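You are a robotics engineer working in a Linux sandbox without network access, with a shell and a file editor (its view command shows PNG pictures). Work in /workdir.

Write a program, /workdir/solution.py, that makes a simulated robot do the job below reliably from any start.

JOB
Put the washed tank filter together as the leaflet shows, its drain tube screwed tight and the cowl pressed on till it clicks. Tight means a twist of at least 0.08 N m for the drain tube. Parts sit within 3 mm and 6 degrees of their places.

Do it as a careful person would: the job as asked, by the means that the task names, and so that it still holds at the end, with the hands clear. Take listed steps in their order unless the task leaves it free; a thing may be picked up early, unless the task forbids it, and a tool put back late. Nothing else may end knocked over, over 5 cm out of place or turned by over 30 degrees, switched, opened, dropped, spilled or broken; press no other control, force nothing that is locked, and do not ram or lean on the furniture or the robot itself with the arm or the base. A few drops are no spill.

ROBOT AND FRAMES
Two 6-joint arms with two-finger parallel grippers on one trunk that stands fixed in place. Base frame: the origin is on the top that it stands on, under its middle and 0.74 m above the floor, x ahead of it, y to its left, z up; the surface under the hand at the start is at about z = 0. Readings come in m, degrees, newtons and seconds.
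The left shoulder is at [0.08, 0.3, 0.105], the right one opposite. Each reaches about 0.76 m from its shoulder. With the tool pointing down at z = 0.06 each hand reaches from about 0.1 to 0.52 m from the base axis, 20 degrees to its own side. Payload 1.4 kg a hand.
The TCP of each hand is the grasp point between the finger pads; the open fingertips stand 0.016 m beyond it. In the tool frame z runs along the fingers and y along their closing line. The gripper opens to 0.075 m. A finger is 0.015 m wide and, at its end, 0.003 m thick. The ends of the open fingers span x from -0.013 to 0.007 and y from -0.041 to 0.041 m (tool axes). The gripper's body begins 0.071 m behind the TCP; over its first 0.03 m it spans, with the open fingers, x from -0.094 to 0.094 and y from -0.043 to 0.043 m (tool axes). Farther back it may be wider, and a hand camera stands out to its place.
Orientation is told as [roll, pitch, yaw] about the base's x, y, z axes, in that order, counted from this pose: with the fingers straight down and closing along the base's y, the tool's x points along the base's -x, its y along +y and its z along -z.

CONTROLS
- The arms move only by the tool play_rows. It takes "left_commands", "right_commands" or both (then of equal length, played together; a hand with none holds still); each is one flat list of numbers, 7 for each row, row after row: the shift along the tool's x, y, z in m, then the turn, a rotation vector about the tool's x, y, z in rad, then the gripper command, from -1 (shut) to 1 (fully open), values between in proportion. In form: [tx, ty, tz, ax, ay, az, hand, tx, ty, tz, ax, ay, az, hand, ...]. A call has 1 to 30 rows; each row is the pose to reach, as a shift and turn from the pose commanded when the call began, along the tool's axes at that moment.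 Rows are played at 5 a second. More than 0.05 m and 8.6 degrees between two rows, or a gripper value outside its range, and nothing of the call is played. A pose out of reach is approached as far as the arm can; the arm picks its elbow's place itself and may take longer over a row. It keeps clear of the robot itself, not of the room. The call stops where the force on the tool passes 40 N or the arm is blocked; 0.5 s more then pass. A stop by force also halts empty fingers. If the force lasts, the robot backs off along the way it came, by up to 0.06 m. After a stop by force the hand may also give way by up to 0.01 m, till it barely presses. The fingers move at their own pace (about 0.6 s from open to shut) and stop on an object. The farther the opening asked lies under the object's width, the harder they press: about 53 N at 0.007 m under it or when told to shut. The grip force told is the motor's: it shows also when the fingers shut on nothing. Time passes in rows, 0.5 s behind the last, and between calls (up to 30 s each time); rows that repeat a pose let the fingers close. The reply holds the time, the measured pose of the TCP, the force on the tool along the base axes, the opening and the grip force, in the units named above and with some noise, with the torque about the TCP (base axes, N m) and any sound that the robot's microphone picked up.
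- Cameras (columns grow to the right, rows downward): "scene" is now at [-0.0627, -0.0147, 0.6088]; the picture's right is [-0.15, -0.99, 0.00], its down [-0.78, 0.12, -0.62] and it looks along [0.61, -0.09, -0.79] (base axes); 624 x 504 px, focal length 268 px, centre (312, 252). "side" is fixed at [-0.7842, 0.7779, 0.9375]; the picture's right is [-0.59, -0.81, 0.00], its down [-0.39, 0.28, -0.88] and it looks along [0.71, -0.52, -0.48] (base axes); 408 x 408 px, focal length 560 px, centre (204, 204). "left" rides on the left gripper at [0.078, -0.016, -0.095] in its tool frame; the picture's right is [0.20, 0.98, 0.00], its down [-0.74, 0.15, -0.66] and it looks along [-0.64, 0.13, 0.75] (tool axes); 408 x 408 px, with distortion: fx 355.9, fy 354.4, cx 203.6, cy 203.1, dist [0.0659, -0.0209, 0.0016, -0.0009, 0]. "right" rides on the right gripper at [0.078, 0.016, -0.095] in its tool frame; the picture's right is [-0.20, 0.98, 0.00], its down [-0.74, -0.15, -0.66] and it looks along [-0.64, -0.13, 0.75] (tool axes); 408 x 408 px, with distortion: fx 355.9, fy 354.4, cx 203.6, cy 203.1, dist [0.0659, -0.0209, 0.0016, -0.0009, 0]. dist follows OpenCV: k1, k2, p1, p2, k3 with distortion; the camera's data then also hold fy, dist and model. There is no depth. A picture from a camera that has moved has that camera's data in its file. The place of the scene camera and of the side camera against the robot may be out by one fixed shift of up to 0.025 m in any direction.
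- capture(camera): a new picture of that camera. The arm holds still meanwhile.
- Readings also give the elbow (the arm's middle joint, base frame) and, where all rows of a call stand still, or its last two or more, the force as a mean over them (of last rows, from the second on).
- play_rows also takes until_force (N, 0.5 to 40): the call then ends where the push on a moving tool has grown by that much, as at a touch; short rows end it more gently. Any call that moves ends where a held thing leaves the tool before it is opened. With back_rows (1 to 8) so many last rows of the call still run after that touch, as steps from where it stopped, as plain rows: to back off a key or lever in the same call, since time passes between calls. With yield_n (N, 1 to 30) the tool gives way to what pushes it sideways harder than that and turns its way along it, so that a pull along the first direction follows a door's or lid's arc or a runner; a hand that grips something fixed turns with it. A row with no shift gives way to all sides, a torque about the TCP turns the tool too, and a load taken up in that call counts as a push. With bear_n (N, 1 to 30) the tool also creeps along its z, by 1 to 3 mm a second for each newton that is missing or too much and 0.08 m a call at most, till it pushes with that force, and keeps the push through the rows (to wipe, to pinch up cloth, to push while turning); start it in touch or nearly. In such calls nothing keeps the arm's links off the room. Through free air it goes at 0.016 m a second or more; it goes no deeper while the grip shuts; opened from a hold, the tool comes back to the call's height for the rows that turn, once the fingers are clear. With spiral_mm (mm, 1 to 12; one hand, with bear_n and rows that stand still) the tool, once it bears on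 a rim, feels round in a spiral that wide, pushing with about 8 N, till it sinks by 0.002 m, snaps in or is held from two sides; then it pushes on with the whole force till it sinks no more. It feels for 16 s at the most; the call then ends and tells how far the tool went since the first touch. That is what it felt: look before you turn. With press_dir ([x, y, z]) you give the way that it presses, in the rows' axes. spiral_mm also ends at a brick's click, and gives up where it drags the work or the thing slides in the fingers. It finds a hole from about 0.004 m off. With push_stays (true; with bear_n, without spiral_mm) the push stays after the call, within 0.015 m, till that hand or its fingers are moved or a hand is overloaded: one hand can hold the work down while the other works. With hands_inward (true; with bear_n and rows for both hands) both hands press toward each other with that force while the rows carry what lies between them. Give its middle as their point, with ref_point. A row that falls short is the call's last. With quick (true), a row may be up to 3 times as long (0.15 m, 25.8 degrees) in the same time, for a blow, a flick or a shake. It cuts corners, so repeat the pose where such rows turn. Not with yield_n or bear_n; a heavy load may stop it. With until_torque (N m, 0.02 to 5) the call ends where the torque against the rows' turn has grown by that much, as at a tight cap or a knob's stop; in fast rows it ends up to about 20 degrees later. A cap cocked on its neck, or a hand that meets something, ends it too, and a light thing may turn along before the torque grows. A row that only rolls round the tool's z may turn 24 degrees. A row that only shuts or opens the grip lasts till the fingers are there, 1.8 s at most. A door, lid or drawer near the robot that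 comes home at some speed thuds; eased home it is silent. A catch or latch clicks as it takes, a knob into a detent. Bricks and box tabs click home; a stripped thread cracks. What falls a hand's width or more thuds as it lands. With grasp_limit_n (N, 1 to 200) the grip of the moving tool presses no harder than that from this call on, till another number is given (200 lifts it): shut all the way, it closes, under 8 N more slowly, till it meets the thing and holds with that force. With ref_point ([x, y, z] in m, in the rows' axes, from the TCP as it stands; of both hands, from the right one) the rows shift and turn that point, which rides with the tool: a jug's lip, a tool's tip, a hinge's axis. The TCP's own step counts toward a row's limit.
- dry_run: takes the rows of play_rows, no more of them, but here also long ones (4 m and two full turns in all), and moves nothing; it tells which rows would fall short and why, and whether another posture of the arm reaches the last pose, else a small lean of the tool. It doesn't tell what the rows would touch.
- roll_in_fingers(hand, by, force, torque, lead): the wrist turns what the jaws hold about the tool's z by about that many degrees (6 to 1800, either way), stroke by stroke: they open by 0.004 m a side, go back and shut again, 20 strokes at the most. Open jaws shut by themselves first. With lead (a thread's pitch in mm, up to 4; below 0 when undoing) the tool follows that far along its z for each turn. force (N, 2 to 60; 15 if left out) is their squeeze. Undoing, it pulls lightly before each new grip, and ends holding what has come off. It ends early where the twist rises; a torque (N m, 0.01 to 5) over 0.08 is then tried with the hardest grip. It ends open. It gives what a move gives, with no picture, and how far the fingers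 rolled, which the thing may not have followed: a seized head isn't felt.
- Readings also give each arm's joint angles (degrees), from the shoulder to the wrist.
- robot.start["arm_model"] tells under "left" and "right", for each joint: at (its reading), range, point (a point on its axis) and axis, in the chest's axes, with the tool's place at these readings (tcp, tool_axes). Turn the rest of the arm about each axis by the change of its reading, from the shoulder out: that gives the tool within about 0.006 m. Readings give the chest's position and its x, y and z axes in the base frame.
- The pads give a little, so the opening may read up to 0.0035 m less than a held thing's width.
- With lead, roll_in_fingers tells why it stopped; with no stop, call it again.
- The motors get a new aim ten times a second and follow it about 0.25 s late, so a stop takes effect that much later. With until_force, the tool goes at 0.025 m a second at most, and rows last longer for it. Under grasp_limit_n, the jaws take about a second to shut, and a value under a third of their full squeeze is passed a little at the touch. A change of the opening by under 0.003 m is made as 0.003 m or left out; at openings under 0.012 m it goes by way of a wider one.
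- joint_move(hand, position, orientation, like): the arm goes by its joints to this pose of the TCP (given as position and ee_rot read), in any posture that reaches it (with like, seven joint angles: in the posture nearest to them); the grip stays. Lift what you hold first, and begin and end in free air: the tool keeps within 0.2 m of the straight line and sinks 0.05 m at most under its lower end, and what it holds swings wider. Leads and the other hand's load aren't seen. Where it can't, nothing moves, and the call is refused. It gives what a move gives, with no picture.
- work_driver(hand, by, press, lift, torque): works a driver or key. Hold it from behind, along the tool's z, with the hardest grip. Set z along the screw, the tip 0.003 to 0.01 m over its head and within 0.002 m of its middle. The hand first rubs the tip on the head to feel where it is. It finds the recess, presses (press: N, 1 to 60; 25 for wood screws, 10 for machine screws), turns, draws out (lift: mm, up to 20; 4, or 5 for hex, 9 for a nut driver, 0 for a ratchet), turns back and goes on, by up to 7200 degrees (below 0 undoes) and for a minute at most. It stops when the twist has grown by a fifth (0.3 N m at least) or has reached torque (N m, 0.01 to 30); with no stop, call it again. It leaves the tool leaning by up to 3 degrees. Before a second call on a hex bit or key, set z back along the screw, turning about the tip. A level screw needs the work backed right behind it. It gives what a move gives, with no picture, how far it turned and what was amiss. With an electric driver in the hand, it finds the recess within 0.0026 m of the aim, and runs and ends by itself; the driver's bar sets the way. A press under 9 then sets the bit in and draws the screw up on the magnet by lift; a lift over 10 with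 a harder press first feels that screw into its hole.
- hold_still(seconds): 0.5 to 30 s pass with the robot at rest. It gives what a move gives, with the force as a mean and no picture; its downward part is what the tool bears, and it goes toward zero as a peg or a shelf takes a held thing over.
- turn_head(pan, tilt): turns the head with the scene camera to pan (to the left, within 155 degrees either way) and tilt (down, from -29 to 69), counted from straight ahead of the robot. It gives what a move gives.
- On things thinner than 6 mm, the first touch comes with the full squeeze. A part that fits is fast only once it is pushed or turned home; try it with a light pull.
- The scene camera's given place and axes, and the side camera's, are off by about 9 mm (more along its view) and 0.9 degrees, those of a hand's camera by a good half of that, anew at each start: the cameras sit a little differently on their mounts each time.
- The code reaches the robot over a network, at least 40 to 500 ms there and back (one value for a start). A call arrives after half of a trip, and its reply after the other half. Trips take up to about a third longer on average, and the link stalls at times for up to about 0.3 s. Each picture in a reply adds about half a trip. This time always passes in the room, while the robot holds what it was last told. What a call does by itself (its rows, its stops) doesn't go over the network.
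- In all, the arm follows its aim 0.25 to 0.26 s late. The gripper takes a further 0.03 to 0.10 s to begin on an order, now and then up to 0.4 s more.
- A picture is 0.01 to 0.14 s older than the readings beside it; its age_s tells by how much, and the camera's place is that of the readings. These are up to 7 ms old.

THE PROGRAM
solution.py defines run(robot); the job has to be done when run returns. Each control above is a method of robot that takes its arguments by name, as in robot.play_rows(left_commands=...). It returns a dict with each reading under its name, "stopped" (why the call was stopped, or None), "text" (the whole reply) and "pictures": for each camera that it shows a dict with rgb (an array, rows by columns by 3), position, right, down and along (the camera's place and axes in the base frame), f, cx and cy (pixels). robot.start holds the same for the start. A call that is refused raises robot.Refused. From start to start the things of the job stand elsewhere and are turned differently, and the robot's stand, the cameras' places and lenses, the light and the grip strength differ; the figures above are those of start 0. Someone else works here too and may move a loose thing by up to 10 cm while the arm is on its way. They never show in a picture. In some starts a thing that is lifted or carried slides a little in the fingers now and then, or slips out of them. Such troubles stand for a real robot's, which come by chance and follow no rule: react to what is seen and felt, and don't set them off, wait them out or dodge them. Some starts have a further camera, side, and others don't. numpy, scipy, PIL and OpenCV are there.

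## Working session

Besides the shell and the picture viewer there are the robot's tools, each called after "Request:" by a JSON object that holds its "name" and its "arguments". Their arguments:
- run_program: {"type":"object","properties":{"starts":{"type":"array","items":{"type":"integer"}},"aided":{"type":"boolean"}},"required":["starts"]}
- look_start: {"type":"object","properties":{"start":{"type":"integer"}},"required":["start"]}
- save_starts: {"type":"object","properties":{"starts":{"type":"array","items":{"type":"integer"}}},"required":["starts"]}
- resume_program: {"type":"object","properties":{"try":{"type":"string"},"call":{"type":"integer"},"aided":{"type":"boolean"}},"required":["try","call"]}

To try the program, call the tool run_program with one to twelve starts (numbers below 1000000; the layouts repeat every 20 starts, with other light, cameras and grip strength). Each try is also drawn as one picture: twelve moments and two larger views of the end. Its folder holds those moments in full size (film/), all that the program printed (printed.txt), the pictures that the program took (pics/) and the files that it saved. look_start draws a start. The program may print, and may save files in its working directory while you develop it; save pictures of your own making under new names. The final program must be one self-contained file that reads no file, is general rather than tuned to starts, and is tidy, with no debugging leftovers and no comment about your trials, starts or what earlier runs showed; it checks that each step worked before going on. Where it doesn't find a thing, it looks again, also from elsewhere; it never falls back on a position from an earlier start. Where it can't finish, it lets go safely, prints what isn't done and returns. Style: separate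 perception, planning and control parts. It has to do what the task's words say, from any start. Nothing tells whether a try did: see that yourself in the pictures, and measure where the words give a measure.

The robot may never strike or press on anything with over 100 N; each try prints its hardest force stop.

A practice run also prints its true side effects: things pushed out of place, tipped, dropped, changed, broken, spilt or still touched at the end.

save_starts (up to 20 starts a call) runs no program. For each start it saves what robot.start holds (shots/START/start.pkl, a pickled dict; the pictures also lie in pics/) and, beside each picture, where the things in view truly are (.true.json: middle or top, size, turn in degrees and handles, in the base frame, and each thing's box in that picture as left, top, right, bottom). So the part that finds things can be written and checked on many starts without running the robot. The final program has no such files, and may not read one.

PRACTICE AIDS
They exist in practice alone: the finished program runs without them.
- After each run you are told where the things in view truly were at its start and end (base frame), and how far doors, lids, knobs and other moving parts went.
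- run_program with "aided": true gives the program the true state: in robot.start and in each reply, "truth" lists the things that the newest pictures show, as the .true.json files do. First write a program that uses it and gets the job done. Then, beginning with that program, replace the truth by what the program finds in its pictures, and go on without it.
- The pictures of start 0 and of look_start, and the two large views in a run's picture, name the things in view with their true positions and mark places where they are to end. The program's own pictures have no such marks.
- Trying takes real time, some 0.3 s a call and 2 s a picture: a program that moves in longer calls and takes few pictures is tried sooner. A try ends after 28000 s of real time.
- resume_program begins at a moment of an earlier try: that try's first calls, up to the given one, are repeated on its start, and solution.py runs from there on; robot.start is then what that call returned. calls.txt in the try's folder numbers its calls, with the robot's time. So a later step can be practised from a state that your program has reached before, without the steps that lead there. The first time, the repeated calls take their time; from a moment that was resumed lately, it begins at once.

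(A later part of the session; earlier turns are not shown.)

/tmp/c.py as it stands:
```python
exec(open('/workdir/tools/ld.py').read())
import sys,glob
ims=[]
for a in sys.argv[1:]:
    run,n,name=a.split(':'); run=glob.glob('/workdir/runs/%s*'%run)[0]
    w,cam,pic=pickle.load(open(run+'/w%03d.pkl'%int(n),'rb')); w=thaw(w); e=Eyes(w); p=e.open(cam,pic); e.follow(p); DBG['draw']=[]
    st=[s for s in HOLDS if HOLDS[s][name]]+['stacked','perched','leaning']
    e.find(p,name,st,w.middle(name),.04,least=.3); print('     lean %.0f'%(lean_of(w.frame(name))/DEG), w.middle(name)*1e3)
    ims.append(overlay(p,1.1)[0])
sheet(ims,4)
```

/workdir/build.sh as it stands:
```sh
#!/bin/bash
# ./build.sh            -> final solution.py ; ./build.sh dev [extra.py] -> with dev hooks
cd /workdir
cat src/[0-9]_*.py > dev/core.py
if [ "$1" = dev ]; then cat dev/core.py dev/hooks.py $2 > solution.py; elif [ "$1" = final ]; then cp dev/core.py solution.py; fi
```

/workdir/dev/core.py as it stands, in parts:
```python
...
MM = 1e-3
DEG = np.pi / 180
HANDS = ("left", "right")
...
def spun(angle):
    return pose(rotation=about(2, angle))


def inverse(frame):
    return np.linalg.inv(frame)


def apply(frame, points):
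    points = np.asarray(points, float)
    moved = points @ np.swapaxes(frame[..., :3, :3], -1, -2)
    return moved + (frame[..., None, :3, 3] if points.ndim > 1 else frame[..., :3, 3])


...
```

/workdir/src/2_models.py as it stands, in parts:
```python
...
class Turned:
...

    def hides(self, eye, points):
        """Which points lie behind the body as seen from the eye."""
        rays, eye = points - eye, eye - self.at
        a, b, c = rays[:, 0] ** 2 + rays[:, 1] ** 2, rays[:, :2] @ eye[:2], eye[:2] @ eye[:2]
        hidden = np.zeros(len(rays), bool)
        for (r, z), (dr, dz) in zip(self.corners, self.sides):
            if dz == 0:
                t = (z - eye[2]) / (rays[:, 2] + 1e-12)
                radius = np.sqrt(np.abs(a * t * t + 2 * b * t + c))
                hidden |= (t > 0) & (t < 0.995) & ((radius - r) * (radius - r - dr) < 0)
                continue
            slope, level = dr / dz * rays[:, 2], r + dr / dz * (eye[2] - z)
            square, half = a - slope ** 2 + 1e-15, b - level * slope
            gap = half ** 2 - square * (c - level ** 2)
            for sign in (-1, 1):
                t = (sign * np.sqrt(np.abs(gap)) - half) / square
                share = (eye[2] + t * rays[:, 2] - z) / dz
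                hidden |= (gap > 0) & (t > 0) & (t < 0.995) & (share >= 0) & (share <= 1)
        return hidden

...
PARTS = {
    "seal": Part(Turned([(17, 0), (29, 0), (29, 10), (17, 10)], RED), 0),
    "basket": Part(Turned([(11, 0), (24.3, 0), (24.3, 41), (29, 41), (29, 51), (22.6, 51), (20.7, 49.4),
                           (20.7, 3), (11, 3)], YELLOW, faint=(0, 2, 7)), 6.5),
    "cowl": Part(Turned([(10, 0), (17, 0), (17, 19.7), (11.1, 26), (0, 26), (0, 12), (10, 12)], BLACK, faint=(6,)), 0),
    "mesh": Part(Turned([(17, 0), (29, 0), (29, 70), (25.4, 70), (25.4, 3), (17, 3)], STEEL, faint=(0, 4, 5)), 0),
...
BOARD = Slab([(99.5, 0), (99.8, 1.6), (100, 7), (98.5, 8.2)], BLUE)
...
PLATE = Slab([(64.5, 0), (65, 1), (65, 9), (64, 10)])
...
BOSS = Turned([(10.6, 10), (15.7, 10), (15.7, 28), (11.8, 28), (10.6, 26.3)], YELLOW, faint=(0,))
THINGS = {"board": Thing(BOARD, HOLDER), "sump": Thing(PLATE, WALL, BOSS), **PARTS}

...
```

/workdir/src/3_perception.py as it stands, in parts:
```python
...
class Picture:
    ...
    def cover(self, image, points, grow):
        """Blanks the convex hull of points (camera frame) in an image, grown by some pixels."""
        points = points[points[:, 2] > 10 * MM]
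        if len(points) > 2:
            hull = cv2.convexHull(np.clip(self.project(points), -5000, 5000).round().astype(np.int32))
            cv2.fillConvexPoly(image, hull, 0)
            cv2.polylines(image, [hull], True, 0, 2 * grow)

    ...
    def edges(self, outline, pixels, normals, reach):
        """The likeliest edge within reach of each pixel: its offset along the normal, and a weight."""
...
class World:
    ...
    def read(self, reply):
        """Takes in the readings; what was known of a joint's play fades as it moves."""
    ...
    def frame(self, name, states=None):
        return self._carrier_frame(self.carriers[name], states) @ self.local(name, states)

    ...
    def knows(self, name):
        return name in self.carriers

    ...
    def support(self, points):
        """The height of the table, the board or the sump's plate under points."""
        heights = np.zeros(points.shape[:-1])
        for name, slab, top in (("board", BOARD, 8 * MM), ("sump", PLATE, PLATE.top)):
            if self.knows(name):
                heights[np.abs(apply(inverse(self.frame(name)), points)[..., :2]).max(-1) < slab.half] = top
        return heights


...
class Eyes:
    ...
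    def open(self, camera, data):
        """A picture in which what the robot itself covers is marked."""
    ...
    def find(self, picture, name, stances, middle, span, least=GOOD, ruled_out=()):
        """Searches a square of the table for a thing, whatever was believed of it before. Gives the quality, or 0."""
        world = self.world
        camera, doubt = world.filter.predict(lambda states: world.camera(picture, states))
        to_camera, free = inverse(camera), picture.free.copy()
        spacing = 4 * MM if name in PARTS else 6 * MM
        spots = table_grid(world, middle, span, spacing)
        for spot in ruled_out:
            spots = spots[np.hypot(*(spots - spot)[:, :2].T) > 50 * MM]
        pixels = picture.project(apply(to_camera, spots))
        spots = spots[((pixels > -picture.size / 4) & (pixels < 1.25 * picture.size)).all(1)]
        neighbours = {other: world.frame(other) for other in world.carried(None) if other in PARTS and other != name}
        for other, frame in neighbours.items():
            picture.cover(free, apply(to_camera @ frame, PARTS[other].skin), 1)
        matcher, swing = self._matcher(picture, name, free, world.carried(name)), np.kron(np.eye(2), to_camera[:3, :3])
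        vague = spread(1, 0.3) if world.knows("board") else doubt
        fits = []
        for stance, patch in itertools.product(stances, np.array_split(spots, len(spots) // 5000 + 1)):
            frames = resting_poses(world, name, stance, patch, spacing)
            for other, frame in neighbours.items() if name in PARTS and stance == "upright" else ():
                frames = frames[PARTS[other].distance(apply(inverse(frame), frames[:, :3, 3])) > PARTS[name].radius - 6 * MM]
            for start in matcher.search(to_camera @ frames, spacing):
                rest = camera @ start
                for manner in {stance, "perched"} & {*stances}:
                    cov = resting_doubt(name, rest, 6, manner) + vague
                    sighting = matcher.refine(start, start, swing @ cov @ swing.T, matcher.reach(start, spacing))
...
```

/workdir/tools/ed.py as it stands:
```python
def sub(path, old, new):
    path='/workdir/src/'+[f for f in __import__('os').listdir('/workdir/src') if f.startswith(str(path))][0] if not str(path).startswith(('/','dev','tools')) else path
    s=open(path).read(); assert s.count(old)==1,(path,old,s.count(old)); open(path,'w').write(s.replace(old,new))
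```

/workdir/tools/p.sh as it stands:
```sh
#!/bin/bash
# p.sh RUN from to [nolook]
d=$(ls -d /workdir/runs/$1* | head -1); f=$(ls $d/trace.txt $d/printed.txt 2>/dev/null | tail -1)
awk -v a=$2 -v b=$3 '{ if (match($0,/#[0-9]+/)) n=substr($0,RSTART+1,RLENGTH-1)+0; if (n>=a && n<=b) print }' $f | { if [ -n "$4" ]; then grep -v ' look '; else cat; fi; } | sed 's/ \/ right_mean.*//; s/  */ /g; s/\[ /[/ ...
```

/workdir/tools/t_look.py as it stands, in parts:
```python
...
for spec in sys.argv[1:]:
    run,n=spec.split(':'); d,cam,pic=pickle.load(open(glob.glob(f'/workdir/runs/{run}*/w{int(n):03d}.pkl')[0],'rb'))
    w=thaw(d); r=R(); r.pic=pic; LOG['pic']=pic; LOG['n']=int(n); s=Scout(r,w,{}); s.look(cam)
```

View /tmp/s.png

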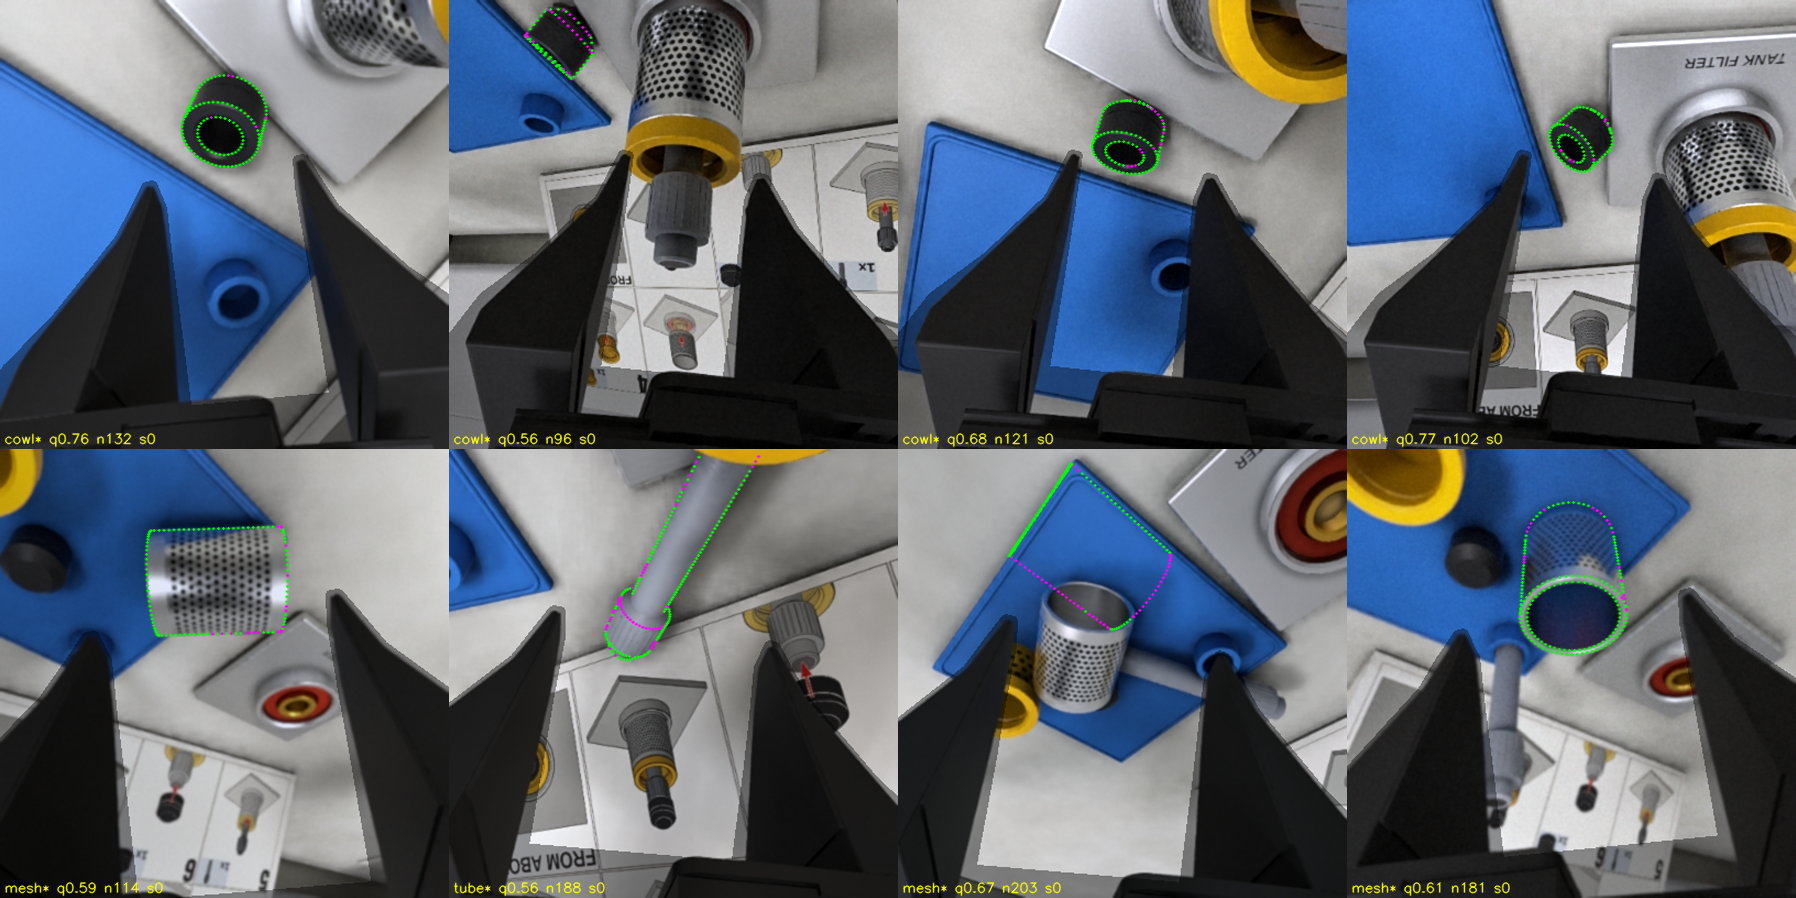

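```bash
cd /workdir && python3 - <<'EOF'
exec(open('/workdir/tools/ed.py').read())
sub(2, '''    def hides(self, eye, points):
        return np.zeros(len(points), bool)

    def outline(self, eye, step):
        pieces, run = []''', '''    def borders(self):
        """The corners of four strips that hold the plate's edges."""
        strip = np.array([*itertools.product((self.half - 7 * MM, self.half), (-self.half, self.half), (0, self.top))])
        return apply(spun(np.arange(4) * 90 * DEG), strip)

    def hides(self, eye, points):
        return np.zeros(len(points), bool)

    def outline(self, eye, step):
        pieces, run = []''')
sub(3, '''            picture.cover(free, apply(to_camera @ frame, PARTS[other].skin), 1)
''', '''            picture.cover(free, apply(to_camera @ frame, PARTS[other].skin), 1)
        for other in filter(world.knows, SLABS) if "lying" in stances else ():
            for strip in SLABS[other].borders():
                picture.cover(free, apply(to_camera @ world.frame(other), strip), 2 if picture.camera in HANDS else 1)
''')
sub(3, '''        """Searches a square of the table for a thing, whatever was believed of it before. Gives the quality, or 0."""
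''', '''        """Searches a square of the table for a thing, whatever was believed of it before. Gives the quality, or 0.

        Other parts are blanked out, and so are the plates' straight edges where they might pass for a lying part's.
        """
''')
sub(2, '''THINGS = {"board"''', '''SLABS = {"board": BOARD, "sump": PLATE}
THINGS = {"board"''')
sub(3, '''        for name, slab, top in (("board", BOARD, 8 * MM), ("sump", PLATE, PLATE.top)):
            if self.knows(name):
                heights[np.abs(apply(inverse(self.frame(name)), points)[..., :2]).max(-1) < slab.half] = top
''', '''        for name in filter(self.knows, SLABS):
            heights[np.abs(apply(inverse(self.frame(name)), points)[..., :2]).max(-1) < SLABS[name].half] = SLABS[name].top
''')
EOF
./build.sh; python3 /tmp/c.py 028_start81:421:cowl 028_start81:428:cowl 028_start60:423:mesh 028_start60:487:mesh 028_start60:100:mesh 028_start60:288:tube 028_start73:116:mesh 028_start60:476:mesh; cat tools/t_scene.py | head -30; W=200 tools/p.sh 028_start73 104 130 | grep -v "travel\|open\|on sump"
```

```text
   #0 find cowl up,ly,in,st,pe,le in right span 0.04 -> q0.84 [167.73  89.91  27.79] axis [ 0.01  0.54 -0.84] (1.1s)
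     lean 147 [167.82  96.93  16.85]
   #0 find cowl up,ly,in,st,pe,le in left span 0.04 -> q0.83 [168.79  89.3   27.31] axis [-0.    0.58 -0.81] (0.9s)
     lean 144 [168.77  96.87  16.74]
   #0 find mesh up,ly,st,pe,le in right span 0.04 -> q0.00  (1.3s)
     lean 92 [ 239.26 -156.42   36.26]
   #0 find mesh up,ly,st,pe,le in left span 0.04 -> q0.61 [488.77 212.32  24.59] axis [-0.19  0.98  0.04] (1.3s)
     lean 88 [482.24 246.68  25.9 ]
   #0 find mesh up,ly,st,pe,le in right span 0.04 -> q0.67 [242.87   6.77  38.78] axis [ 0.69 -0.72 -0.04] (1.3s)
     lean 92 [267.09 -18.47  37.45]
   #0 find tube up,ly,st,pe,le in left span 0.04 -> q0.56 [390.18 113.73  13.17] axis [ 0.71 -0.7  -0.02] (1.6s)
     lean 91 [439.65  65.33  11.76]
   #0 find mesh up,ly,st,pe,le in left span 0.04 -> q0.48 [248.97   1.07  34.96] axis [ 0.6  -0.8  -0.01] (1.2s)
     lean 90 [270.09 -26.85  34.66]
   #0 find mesh up,ly,st,pe,le in right span 0.04 -> q0.00  (1.3s)
     lean 91 [ 372.65 -161.78   37.74]
exec(open('/workdir/tools/ld.py').read())
import sys
ims=[]; DBG['quiet']=True
class R:
    def capture(s,camera): return dict(pictures={camera:s.start['pictures'][camera]})
    def turn_head(s,**k): pass
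os.chdir('/tmp')
for s in map(int,sys.argv[1:]):
    st=pickle.load(open(f'/workdir/shots/{s}/start.pkl','rb')); w=World(st); r=R(); r.start=st; LOG['pic']=None; sc=Scout(r,w,{}); sc.park=lambda *a:None; t=time.time()
    sc.take_stock(); p=sc.picture
    if s<20: pickle.dump(freeze(w),open(f'/workdir/dev/world{s}.pkl','wb'))
    c=p.project(apply(inverse(w.camera(p)),w.frame('board')[:3,3]+[0.02,.08,0])) if w.knows('board') else np.array([300,250])
    im,tx=overlay(p,1.8,(c[0]-105,c[1]-70,c[0]+105,c[1]+90)); ims.append(im); print(s,re.sub(r'\* | s0| n\d+','',tx),fmt(w.frame('tube'),w.frame('board')) if w.knows('tube') else None,'%.1fs'%(time.time()-t),flush=True)
sheet(ims,5)
== #105 recover (231s)
 #106 left move(1) at [279.22 148.88 88.13] miss [-5.02 3.88 -13.42 1.69 1.99 0.01] F [-3.3, 2.6, -3.2] Tz -0.04 gap 56.9 17.4
 #108 look scene corr None: basket q0.83 n111 s0 | sump q0.54 n217 s0 | board q0.78 n115 s0 | tube q0.59 n68 s0 | cowl q0.73 n44 s0
== #108 fit mesh (240s)
 #110 left move(1) at [233.35 8.42 49.57] miss [8.17 -12.54 16.82 -3.75 -2.34 -0.1] F [0.7, -0.8, 6.5] Tz 0.06 gap 56.9 17.4
 #112 left move(1) at [217.67 35.56 92.97] miss [0.56 -2.76 1.92 -0.84 -0.52 -0.32] F [3.3, -3.0, 1.2] Tz -0.08 gap 73.7 0.1
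== #112 locate mesh (256s)
 #114 look scene corr None: basket!(0.69) q0.82 n112 s0 | sump q0.55 n217 s0 | board q0.75 n114 s0 | tube q0.51 n68 s0 | cowl q0.12 n44 s0
 #114 find mesh up,ly,st,pe in scene span 0.13 -> q0.61 [253.13 -16.68 36.34] axis [-0.14 0.99 0.01] (1.2s)
 #116 find cowl up in left span 0.13 -> q0.00 (0.1s)
 #116 find mesh ly in left span 0.13 -> q0.66 [284.86 -59.57 36.29] axis [-0.54 0.84 -0.01] (0.9s)
 #116 look left corr [2.04 0.06 -0.67]: board q0.91 n158 s8 | sump q0.62 n211 s5 | basket q0.70 n79 s3 | mesh q0.21 n190 s0 | tube!(0.43) q0.71 n86 s0 | cowl q0.06 n61 s1 | mesh* q0.66 n169 s0
 #116 find mesh up,ly,st,pe in left span 0.04 -> q0.70 [283.45 -58.6 39.12] axis [-0.54 0.84 -0.01] (0.3s)
 #119 look right corr [-15.57 6.45 1.]: basket q0.86 n227 s4 | board q0.90 n171 s16 | sump q0.46 n102 s0 | tube q0.81 n96 s2 | mesh q0.72 n88 s1 | cowl q0.08 n34 s0
 #121 look right corr [4.64 -0.72 -0.41]: sump q0.53 n394 s2 | board q0.76 n114 s11 | mesh q0.50 n27 s1 | tube q0.60 n33 s0
 #123 look right corr [2.69 0.15 -0.26]: basket q0.93 n158 s5 | sump!(0.33) q0.53 n253 s1 | board q0.86 n115 s3 | tube q0.81 n116 s2 | mesh q0.70 n104 s2 | cowl!(0.05) q0.76 n84 s6
 #124 look scene corr None: sump q0.42 n217 s1 | basket q0.75 n89 s0 | board q0.70 n91 s0 | mesh q0.46 n81 s0 | tube q0.51 n44 s0
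GRASP mesh lying right cost 2.9 tilt 60 h 41 q [75. 30. 98. 58. 37. -41.] home 0.1s
 #127 look right corr [1.05 1.02 -2.55]: board q0.87 n171 s9 | mesh q0.71 n122 s4 | tube q0.81 n109 s1 | basket q0.66 n19 s0 | sump q0.75 n74 s5
 #128 right move(1) at [255.07 -12.04 56.33] miss [-0.46 -1.7 -0.16 -0.58 -0.24 -0.1] F [-0.5, -2.9, -0.5] Tz 0.02 gap 74.9 0.0
 #129 look right corr [0.81 -0.59 0.06]: board q0.85 n187 s2 | basket q0.77 n107 s0 | mesh q0.73 n158 s3 | tube q0.82 n105 s0 | cowl q0.71 n60 s0 | sump q0.77 n37 s0
 #130 right move(1) at [263.88 -14.68 43.64] miss [0.82 -0.9 -1.63 -0.28 0.16 -0.] F [-1.4, -2.3, -1.2] Tz -0.05 gap 74.9 0.1
```

View /tmp/s.png

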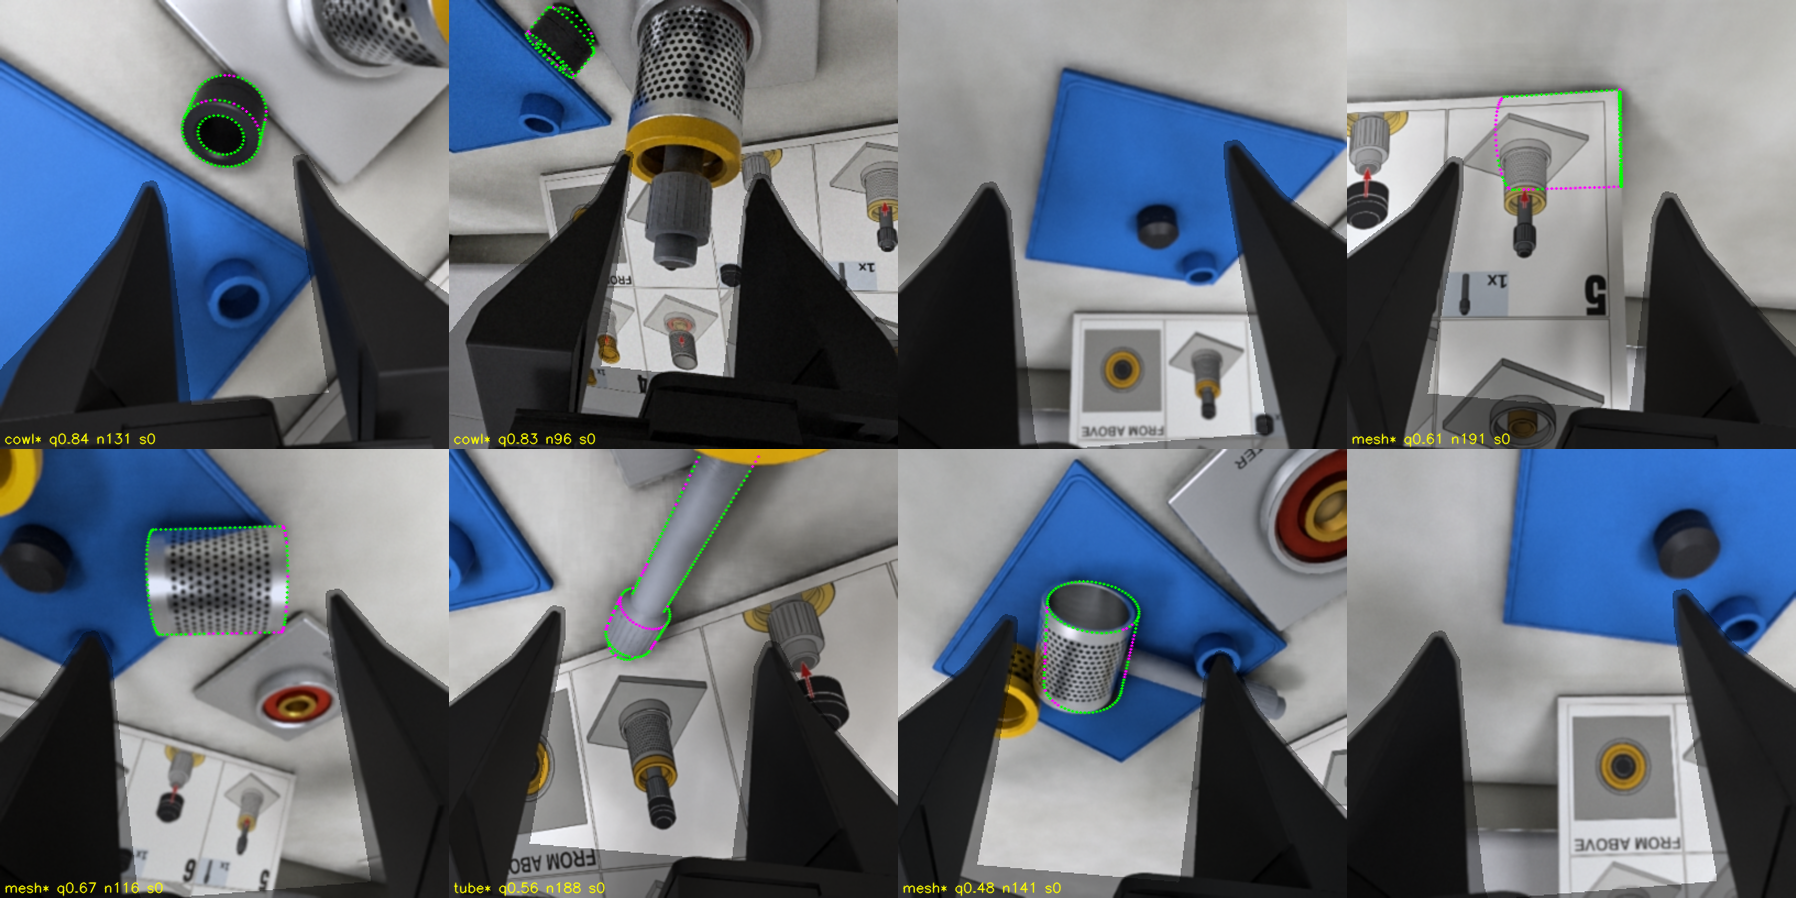

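```bash
cd /workdir && (python3 tools/t_scene.py 1 7 12 13 16 18 19 21 27 32 33 36 38 39 8 9 | cut -c1-190) ; cat tools/t_plan.py | head -30
```

```text
  #0 look scene corr None: 
1 boardq0.79 | sumpq0.64 | sealq0.96 | basketq0.82 | cowlq0.81 | meshq0.57 | tubeq0.74 [35.86 -6.37 17.87] axis [-0.35  0.93  0.08] 6.0s
  #0 look scene corr None: 
7 boardq0.79 | sumpq0.64 | sealq0.94 | basketq0.83 | cowlq0.85 | meshq0.53 | tubeq0.71 [110.6  -11.97  17.82] axis [-0.82  0.57  0.08] 6.8s
  #0 look scene corr None: 
12 boardq0.75 | sumpq0.68 | sealq0.93 | basketq0.82 | cowlq0.78 | meshq0.45 | tubeq0.70 [  8.5  124.62  17.81] axis [ 0.25 -0.97  0.05] 6.6s
  #0 look scene corr None: 
13 boardq0.75 | sumpq0.62 | sealq0.89 | basketq0.83 | cowlq0.86 | meshq0.52 | tubeq0.73 [ 1.45 79.9  18.33] axis [ 0.7  -0.72  0.06] 6.2s
  #0 look scene corr None: 
16 boardq0.77 | sumpq0.59 | sealq0.90 | basketq0.85 | cowlq0.72 | meshq0.42 | tubeq0.60 [-3.38 47.31 18.22] axis [ 0.9  -0.43  0.06] 6.1s
  #0 look scene corr None: 
18 boardq0.79 | sumpq0.72 | sealq0.96 | basketq0.87 | cowlq0.86 | meshq0.60 | tubeq0.75 [64.54 10.22 18.74] axis [-0.65  0.76  0.06] 6.5s
  #0 look scene corr None: 
19 boardq0.78 | sumpq0.68 | sealq0.94 | basketq0.84 | cowlq0.70 | meshq0.48 | tubeq0.67 [ -9.47 135.93  18.57] axis [ 0.31 -0.95  0.07] 6.7s
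  #0 look scene corr None: 
21 boardq0.79 | sumpq0.64 | sealq0.93 | basketq0.82 | cowlq0.75 | meshq0.56 | tubeq0.73 [36.28 -6.65 17.79] axis [-0.36  0.93  0.08] 6.7s
  #0 look scene corr None: 
27 boardq0.76 | sumpq0.62 | sealq0.93 | basketq0.85 | cowlq0.85 | meshq0.49 | tubeq0.66 [111.34 -11.42  18.06] axis [-0.82  0.57  0.07] 6.6s
  #0 look scene corr None: 
32 boardq0.70 | sumpq0.65 | sealq0.91 | basketq0.86 | cowlq0.74 | meshq0.50 | tubeq0.63 [  8.16 125.37  18.99] axis [ 0.24 -0.97  0.06] 5.8s
  #0 look scene corr None: 
33 boardq0.80 | sumpq0.66 | sealq0.94 | basketq0.88 | cowlq0.85 | meshq0.51 | tubeq0.75 [ 6.02 75.51 18.12] axis [ 0.7  -0.71  0.04] 6.5s
  #0 look scene corr None: 
36 boardq0.82 | sumpq0.69 | sealq0.95 | basketq0.85 | cowlq0.76 | meshq0.57 | tubeq0.63 [ 4.14 42.83 18.07] axis [ 0.92 -0.4   0.04] 7.4s
  #0 look scene corr None: 
38 boardq0.76 | sumpq0.64 | sealq0.92 | basketq0.87 | cowlq0.86 | meshq0.55 | tubeq0.75 [64.36 10.24 18.38] axis [-0.65  0.76  0.06] 6.6s
  #0 look scene corr None: 
39 boardq0.78 | sumpq0.63 | sealq0.91 | basketq0.81 | cowlq0.74 | meshq0.47 | tubeq0.70 [ -8.94 135.74  18.07] axis [ 0.32 -0.95  0.06] 6.9s
  #0 look scene corr None: 
8 boardq0.72 | sumpq0.60 | sealq0.92 | basketq0.81 | cowlq0.80 | meshq0.48 | tubeq0.59 [55.68 63.    8.19] axis [ 0.01 -0.03] 4.3s
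  #0 look scene corr None: 
9 boardq0.76 | sumpq0.63 | sealq0.93 | basketq0.85 | cowlq0.82 | meshq0.61 | tubeq0.52 [62.28 62.96  8.21] axis [ 0.02 -0.05] 4.0s
exec(open('/workdir/tools/ld.py').read())
import sys
for s in map(int,sys.argv[1:]):
    w=thaw(pickle.load(open(f'/workdir/dev/world{s}.pkl','rb'))); print('==',s,'sump',w.frame('sump')[:2,3],'board',w.frame('board')[:2,3],flush=True)
    for h in HANDS: w.joints[h]=w.arms[h].solve(parking_pose(w,h))[0]
    for h in HANDS:
        for n in ('sump','board'):
            if plan_view(w,h,w.middle(n),.27) is None: print('NO VIEW',h,n)
    for n in ('seal','mesh','basket','tube','cowl'):
        try:
            for k in range(3):
                g,seat=plan_next_move(w,n,[])
                if seat.mouths: break
                w.place(n,seat.frame,spread(1,1))
        except StepFailed as e: print('FAIL',e)
        w.place(n,seat_of(w,n).frame,spread(1,1)); w.hand_over(n,'sump')
        try:
            if n=='seal': t=plan_tamping(w,None)[1]; w.forget('seal'); plan_tamping(w,t)
            if n=='tube': plan_strokes(w); w.place(n,level(w,'sump',14.3),spread(1,1)); w.hand_over(n,'sump')
        except StepFailed as e: print('FAIL',e)
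```

```bash
cd /workdir && ./build.sh dev dev/drop.py && python3 -c "import ast;ast.parse(open('solution.py').read())"
```

```text
(no output)
```

Request:
{"name": "run_program", "arguments": {"starts": [68,70,71,72,75,76,77,78,79,80,82,84]}}

```text
start 68: the program ran to its end; ended at 445 s after 199 calls; force stops 0; side effects: none; picture: runs/030_start68/film.png
truly, at the start (base frame, m): 
truly, at the end (base frame, m): 
#23 Setback: (injected drop of the seal from [315.68 129.89  51.55] axis [0.45 0.11])
#23 Setback: the part slipped out of the fingers
#123 Setback: (injected drop of the mesh from [319.58  73.99  85.36] axis [-5.51  2.07])
#123 Setback: the part slipped out of the fingers
#196 Giving up: the mesh can't be found
#199 Not done: the mesh, the basket, the tube, the cowl.
#199 == end #199 looks 66  667s

start 70: the program ran to its end; ended at 613 s after 357 calls; force stops 0; side effects: none; picture: runs/030_start70/film.png
truly, at the start (base frame, m): 
truly, at the end (base frame, m): 
#127 Setback: (injected drop of the basket from [272.59 -17.3   95.27] axis [5.27 0.08])
#127 Setback: the part slipped out of the fingers
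#293 == #293 nip -> 0.25
#310 Setback: (injected drop of the cowl from [299.55  12.66 150.02] axis [-9.4  -4.25])
#310 Setback: the part slipped out of the fingers
#357 The tank filter is together.
#357 == end #357 looks 112  1023s
mesh [0.7, 0.6, 23.0] tube [-0.1, 0.0, 14.3] basket [1.2, -0.1, 52.2] cowl [1.9, -0.4, 140.5]

start 71: the program ran to its end; ended at 1090 s after 512 calls; force stops 0; side effects: none; picture: runs/030_start71/film.png
truly, at the start (base frame, m): 
truly, at the end (base frame, m): 
#14 Setback: the seal is not where it was
#181 Setback: (injected drop of the tube from [363.81  91.88 138.39] axis [-10.95  -7.56])
#181 Setback: the part slipped out of the fingers
#333 == #333 nip -> 0.15999999999999998
#351 Setback: (injected drop of the cowl from [343.65  43.54 165.48] axis [-10.19  -6.35])
#351 Setback: the part slipped out of the fingers
#368 Setback: no hand can take the cowl where it is and bring it to its place
#382 Setback: no hand can take the cowl where it is and bring it to its place
#396 Setback: no hand can take the cowl where it is and bring it to its place
#410 Setback: no hand can take the cowl where it is and bring it to its place
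#424 Setback: no hand can take the cowl where it is and bring it to its place
#438 Setback: no hand can take the cowl where it is and bring it to its place
#452 Setback: no hand can take the cowl where it is and bring it to its place
#466 Setback: no hand can take the cowl where it is and bring it to its place
#480 Setback: no hand can take the cowl where it is and bring it to its place
#494 Setback: no hand can take the cowl where it is and bring it to its place
#508 Setback: no hand can take the cowl where it is and bring it to its place
#512 Not done: the cowl.
#512 == end #512 looks 163  1610s
basket [-1.0, 0.1, 52.0] mesh [-1.6, -0.3, 22.7] tube [0.1, -0.1, 14.2]

start 72: the program ran to its end; ended at 656 s after 217 calls; force stops 0; side effects: none; picture: runs/030_start72/film.png
truly, at the start (base frame, m): 
truly, at the end (base frame, m): 
#91 Setback: (injected drop of the mesh from [345.44  68.97  79.88] axis [0.01 6.55])
#91 Setback: the part slipped out of the fingers
#106 Setback: no hand can take the mesh where it is and bring it to its place
#115 Setback: no hand can take the mesh where it is and bring it to its place
#124 Setback: no hand can take the mesh where it is and bring it to its place
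#133 Setback: no hand can take the mesh where it is and bring it to its place
#142 Setback: no hand can take the mesh where it is and bring it to its place
#151 Setback: no hand can take the mesh where it is and bring it to its place
#160 Setback: no hand can take the mesh where it is and bring it to its place
#169 Setback: no hand can take the mesh where it is and bring it to its place
#178 Setback: no hand can take the mesh where it is and bring it to its place
#187 Setback: no hand can take the mesh where it is and bring it to its place
#196 Setback: no hand can take the mesh where it is and bring it to its place
#205 Setback: no hand can take the mesh where it is and bring it to its place
#214 Setback: no hand can take the mesh where it is and bring it to its place
#217 Not done: the mesh, the basket, the tube, the cowl.
#217 == end #217 looks 79  1030s

start 75: the program ran to its end; ended at 822 s after 322 calls; force stops 0; side effects: none; picture: runs/030_start75/film.png
truly, at the start (base frame, m): 
truly, at the end (base frame, m): 
#24 Setback: (injected drop of the seal from [327.94 127.66  43.19] axis [-0.33  0.22])
#24 Setback: the part slipped out of the fingers
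#87 Setback: (injected drop of the mesh from [373.98  25.05 185.09] axis [-16.11  13.36])
#87 Setback: the part slipped out of the fingers
#99 Setback: no hand can take the mesh where it is and bring it to its place
#171 Setback: no hand can take the mesh where it is and bring it to its place
#265 Setback: (injected drop of the tube from [321.13 126.37 124.7 ] axis [0.01 0.22])
#265 Setback: the part slipped out of the fingers
#319 Giving up: the tube can't be found
#322 Not done: the tube, the cowl.
#322 == end #322 looks 118  1156s
basket [1.1, -1.0, 52.7] mesh [-0.7, 0.7, 21.6]

start 76: the program ran to its end; ended at 734 s after 358 calls; force stops 0; side effects: none; picture: runs/030_start76/film.png
truly, at the start (base frame, m): 
truly, at the end (base frame, m): 
#20 Setback: (injected drop of the seal from [311.86 121.55  59.39] axis [3.85 1.65])
#20 Setback: the part slipped out of the fingers
#109 Setback: (injected drop of the mesh from [ 375.21 -100.36   57.57] axis [-1.06 -0.03])
#109 Setback: the part slipped out of the fingers
#183 Setback: (injected drop of the basket from [320.25 129.79 107.42] axis [-0.18  0.42])
#183 Setback: the part slipped out of the fingers
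#320 == #320 nip -> 0.18
#358 The tank filter is together.
#358 == end #358 looks 110  1183s
cowl [1.0, -0.1, 140.6] tube [-0.6, 0.1, 16.4] mesh [-1.0, -0.9, 22.7] basket [-0.6, -1.0, 52.1]

start 77: the program ran to its end; ended at 346 s after 184 calls; force stops 0; side effects: none; picture: runs/030_start77/film.png
truly, at the start (base frame, m): 
truly, at the end (base frame, m): 
#120 Setback: (injected drop of the basket from [327.7  132.78 114.37] axis [-0.46  0.26])
#120 Setback: the part slipped out of the fingers
#181 Giving up: the basket can't be found
#184 Not done: the basket, the tube, the cowl.
#184 == end #184 looks 64  580s
mesh [-1.2, -0.2, 21.7]

start 78: the program ran to its end; ended at 809 s after 478 calls; force stops 0; side effects: none; picture: runs/030_start78/film.png
truly, at the start (base frame, m): 
truly, at the end (base frame, m): 
#92 Setback: (injected drop of the mesh from [383.87  13.65  88.67] axis [-6.58  1.38])
#92 Setback: the part slipped out of the fingers
#186 Setback: (injected drop of the basket from [329.28 125.19 112.8 ] axis [-0.17 -0.25])
#186 Setback: the part slipped out of the fingers
#440 == #440 nip -> 0.25
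#478 The tank filter is together.
#478 == end #478 looks 147  1372s
cowl [0.2, -2.0, 140.0] tube [-1.6, -1.9, 14.4] mesh [-0.6, -0.3, 20.5] basket [-1.9, -2.2, 51.4]

start 79: the program ran to its end; ended at 1088 s after 522 calls; force stops 0; side effects: none; picture: runs/030_start79/film.png
truly, at the start (base frame, m): 
truly, at the end (base frame, m): 
#22 Setback: (injected drop of the seal from [315.89 -15.48  54.33] axis [-3.73 -1.25])
#22 Setback: the part slipped out of the fingers
#342 == #342 nip -> 0.22999999999999998
#359 Setback: (injected drop of the cowl from [343.26  51.93 158.3 ] axis [ 4.8  -0.89])
#359 Setback: the part slipped out of the fingers
#375 Setback: no hand can take the cowl where it is and bring it to its place
#388 Setback: no hand can take the cowl where it is and bring it to its place
#401 Setback: no hand can take the cowl where it is and bring it to its place
#414 Setback: no hand can take the cowl where it is and bring it to its place
#427 Setback: no hand can take the cowl where it is and bring it to its place
#440 Setback: no hand can take the cowl where it is and bring it to its place
#453 Setback: no hand can take the cowl where it is and bring it to its place
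#466 Setback: no hand can take the cowl where it is and bring it to its place
#479 Setback: no hand can take the cowl where it is and bring it to its place
#492 Setback: no hand can take the cowl where it is and bring it to its place
#505 Setback: no hand can take the cowl where it is and bring it to its place
#518 Setback: no hand can take the cowl where it is and bring it to its place
#522 Not done: the cowl.
#522 == end #522 looks 168  1626s
basket [-0.6, 0.2, 51.8] mesh [0.0, 0.3, 22.3] tube [-0.0, -0.7, 14.5]

start 80: the program ran to its end; ended at 671 s after 361 calls; force stops 0; side effects: none; picture: runs/030_start80/film.png
truly, at the start (base frame, m): 
truly, at the end (base frame, m): 
#95 Setback: (injected drop of the mesh from [307.69 -70.7  143.34] axis [-8.12  8.  ])
#95 Setback: the part slipped out of the fingers
#111 Setback: no hand can take the mesh where it is and bring it to its place
#326 == #326 nip -> 0.19
#361 The tank filter is together.
#361 == end #361 looks 112  1142s
basket [-0.5, 0.7, 52.3] cowl [1.5, -0.4, 140.8] tube [-0.2, 0.2, 14.9] mesh [0.9, 1.2, 22.6]

start 82: the program ran to its end; ended at 687 s after 377 calls; force stops 0; side effects: none; picture: runs/030_start82/film.png
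truly, at the start (base frame, m): 
truly, at the end (base frame, m): 
#20 Setback: (injected drop of the seal from [216.31  73.53  68.48] axis [1.8  2.56])
#20 Setback: the part slipped out of the fingers
#35 Setback: no hand can take the seal where it is and bring it to its place
#44 Setback: no hand can take the seal where it is and bring it to its place
#53 Setback: no hand can take the seal where it is and bring it to its place
#62 Setback: no hand can take the seal where it is and bring it to its place
#71 Setback: no hand can take the seal where it is and bring it to its place
#185 Setback: (injected drop of the basket from [ 217.79 -101.82   58.96] axis [1.96 0.36])
#185 Setback: the part slipped out of the fingers
#255 Setback: (injected drop of the tube from [261.02 135.59 107.35] axis [-0.72  0.39])
#255 Setback: the part slipped out of the fingers
#344 == #344 nip -> 0.26
#377 The tank filter is together.
#377 == end #377 looks 128  1092s
cowl [1.0, 0.0, 141.3] mesh [-0.7, 0.8, 23.8] basket [-0.6, 0.9, 52.9] tube [-0.6, 0.7, 14.9]

start 84: the program ran to its end; ended at 546 s after 330 calls; force stops 0; side effects: none; picture: runs/030_start84/film.png
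truly, at the start (base frame, m): 
truly, at the end (base frame, m): 
#78 Setback: something holds the left hand back
#135 Setback: the basket is not where it was
#296 == #296 nip -> 0.21000000000000002
#330 The tank filter is together.
#330 == end #330 looks 102  944s
basket [-0.5, 0.4, 52.4] cowl [1.3, 0.1, 141.0] mesh [0.9, 1.4, 23.4] tube [-0.0, 0.3, 14.8]
```

```bash
cd /workdir && cat > tools/vq.py <<'EOF'
import cv2,numpy as np,sys,glob
# vq.py cols width run:n[f][c] ...  first overlay at or after call n (f: the find one; s: scene, cropped; h: a hand's)
cols=int(sys.argv[1]); W=int(sys.argv[2]); ims=[]
for a in sys.argv[3:]:
    run,n=a.split(':'); run=sorted(glob.glob(f"/workdir/runs/{run}*"))[0]; k=int(n.rstrip('fsh'))
    fs=[f for f in sorted(glob.glob(run+'/v*.jpg')) if int(f.split('/')[-1][1:4])>=k and ('f' in n)==f.endswith('_f.jpg') and ('s' not in n or 'scene' in f) and ('h' not in n or 'scene' not in f)]
    f=fs[0]; im=cv2.imread(f)
    if 'scene' in f: im=im[130:490,190:550]
    im=cv2.resize(im,(W,W),interpolation=cv2.INTER_AREA if im.shape[0]>W else cv2.INTER_CUBIC); cv2.putText(im,run[-2:]+':'+f.split('/')[-1][1:-4],(4,16),0,.55,(0,0,255),2); ims.append(im)
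while len(ims)%cols: ims.append(ims[0]*0)
cv2.imwrite('/tmp/s.png',np.vstack([np.hstack(ims[i:i+cols]) for i in range(0,len(ims),cols)]))
EOF
python3 tools/vq.py 4 450 030_start68:123s 030_start68:130h 030_start71:351s 030_start71:364h 030_start72:91s 030_start72:102h 030_start75:265s 030_start75:275h 030_start77:120s 030_start77:130h 030_start79:359s 030_start79:371h
```

```text
(no output)
```

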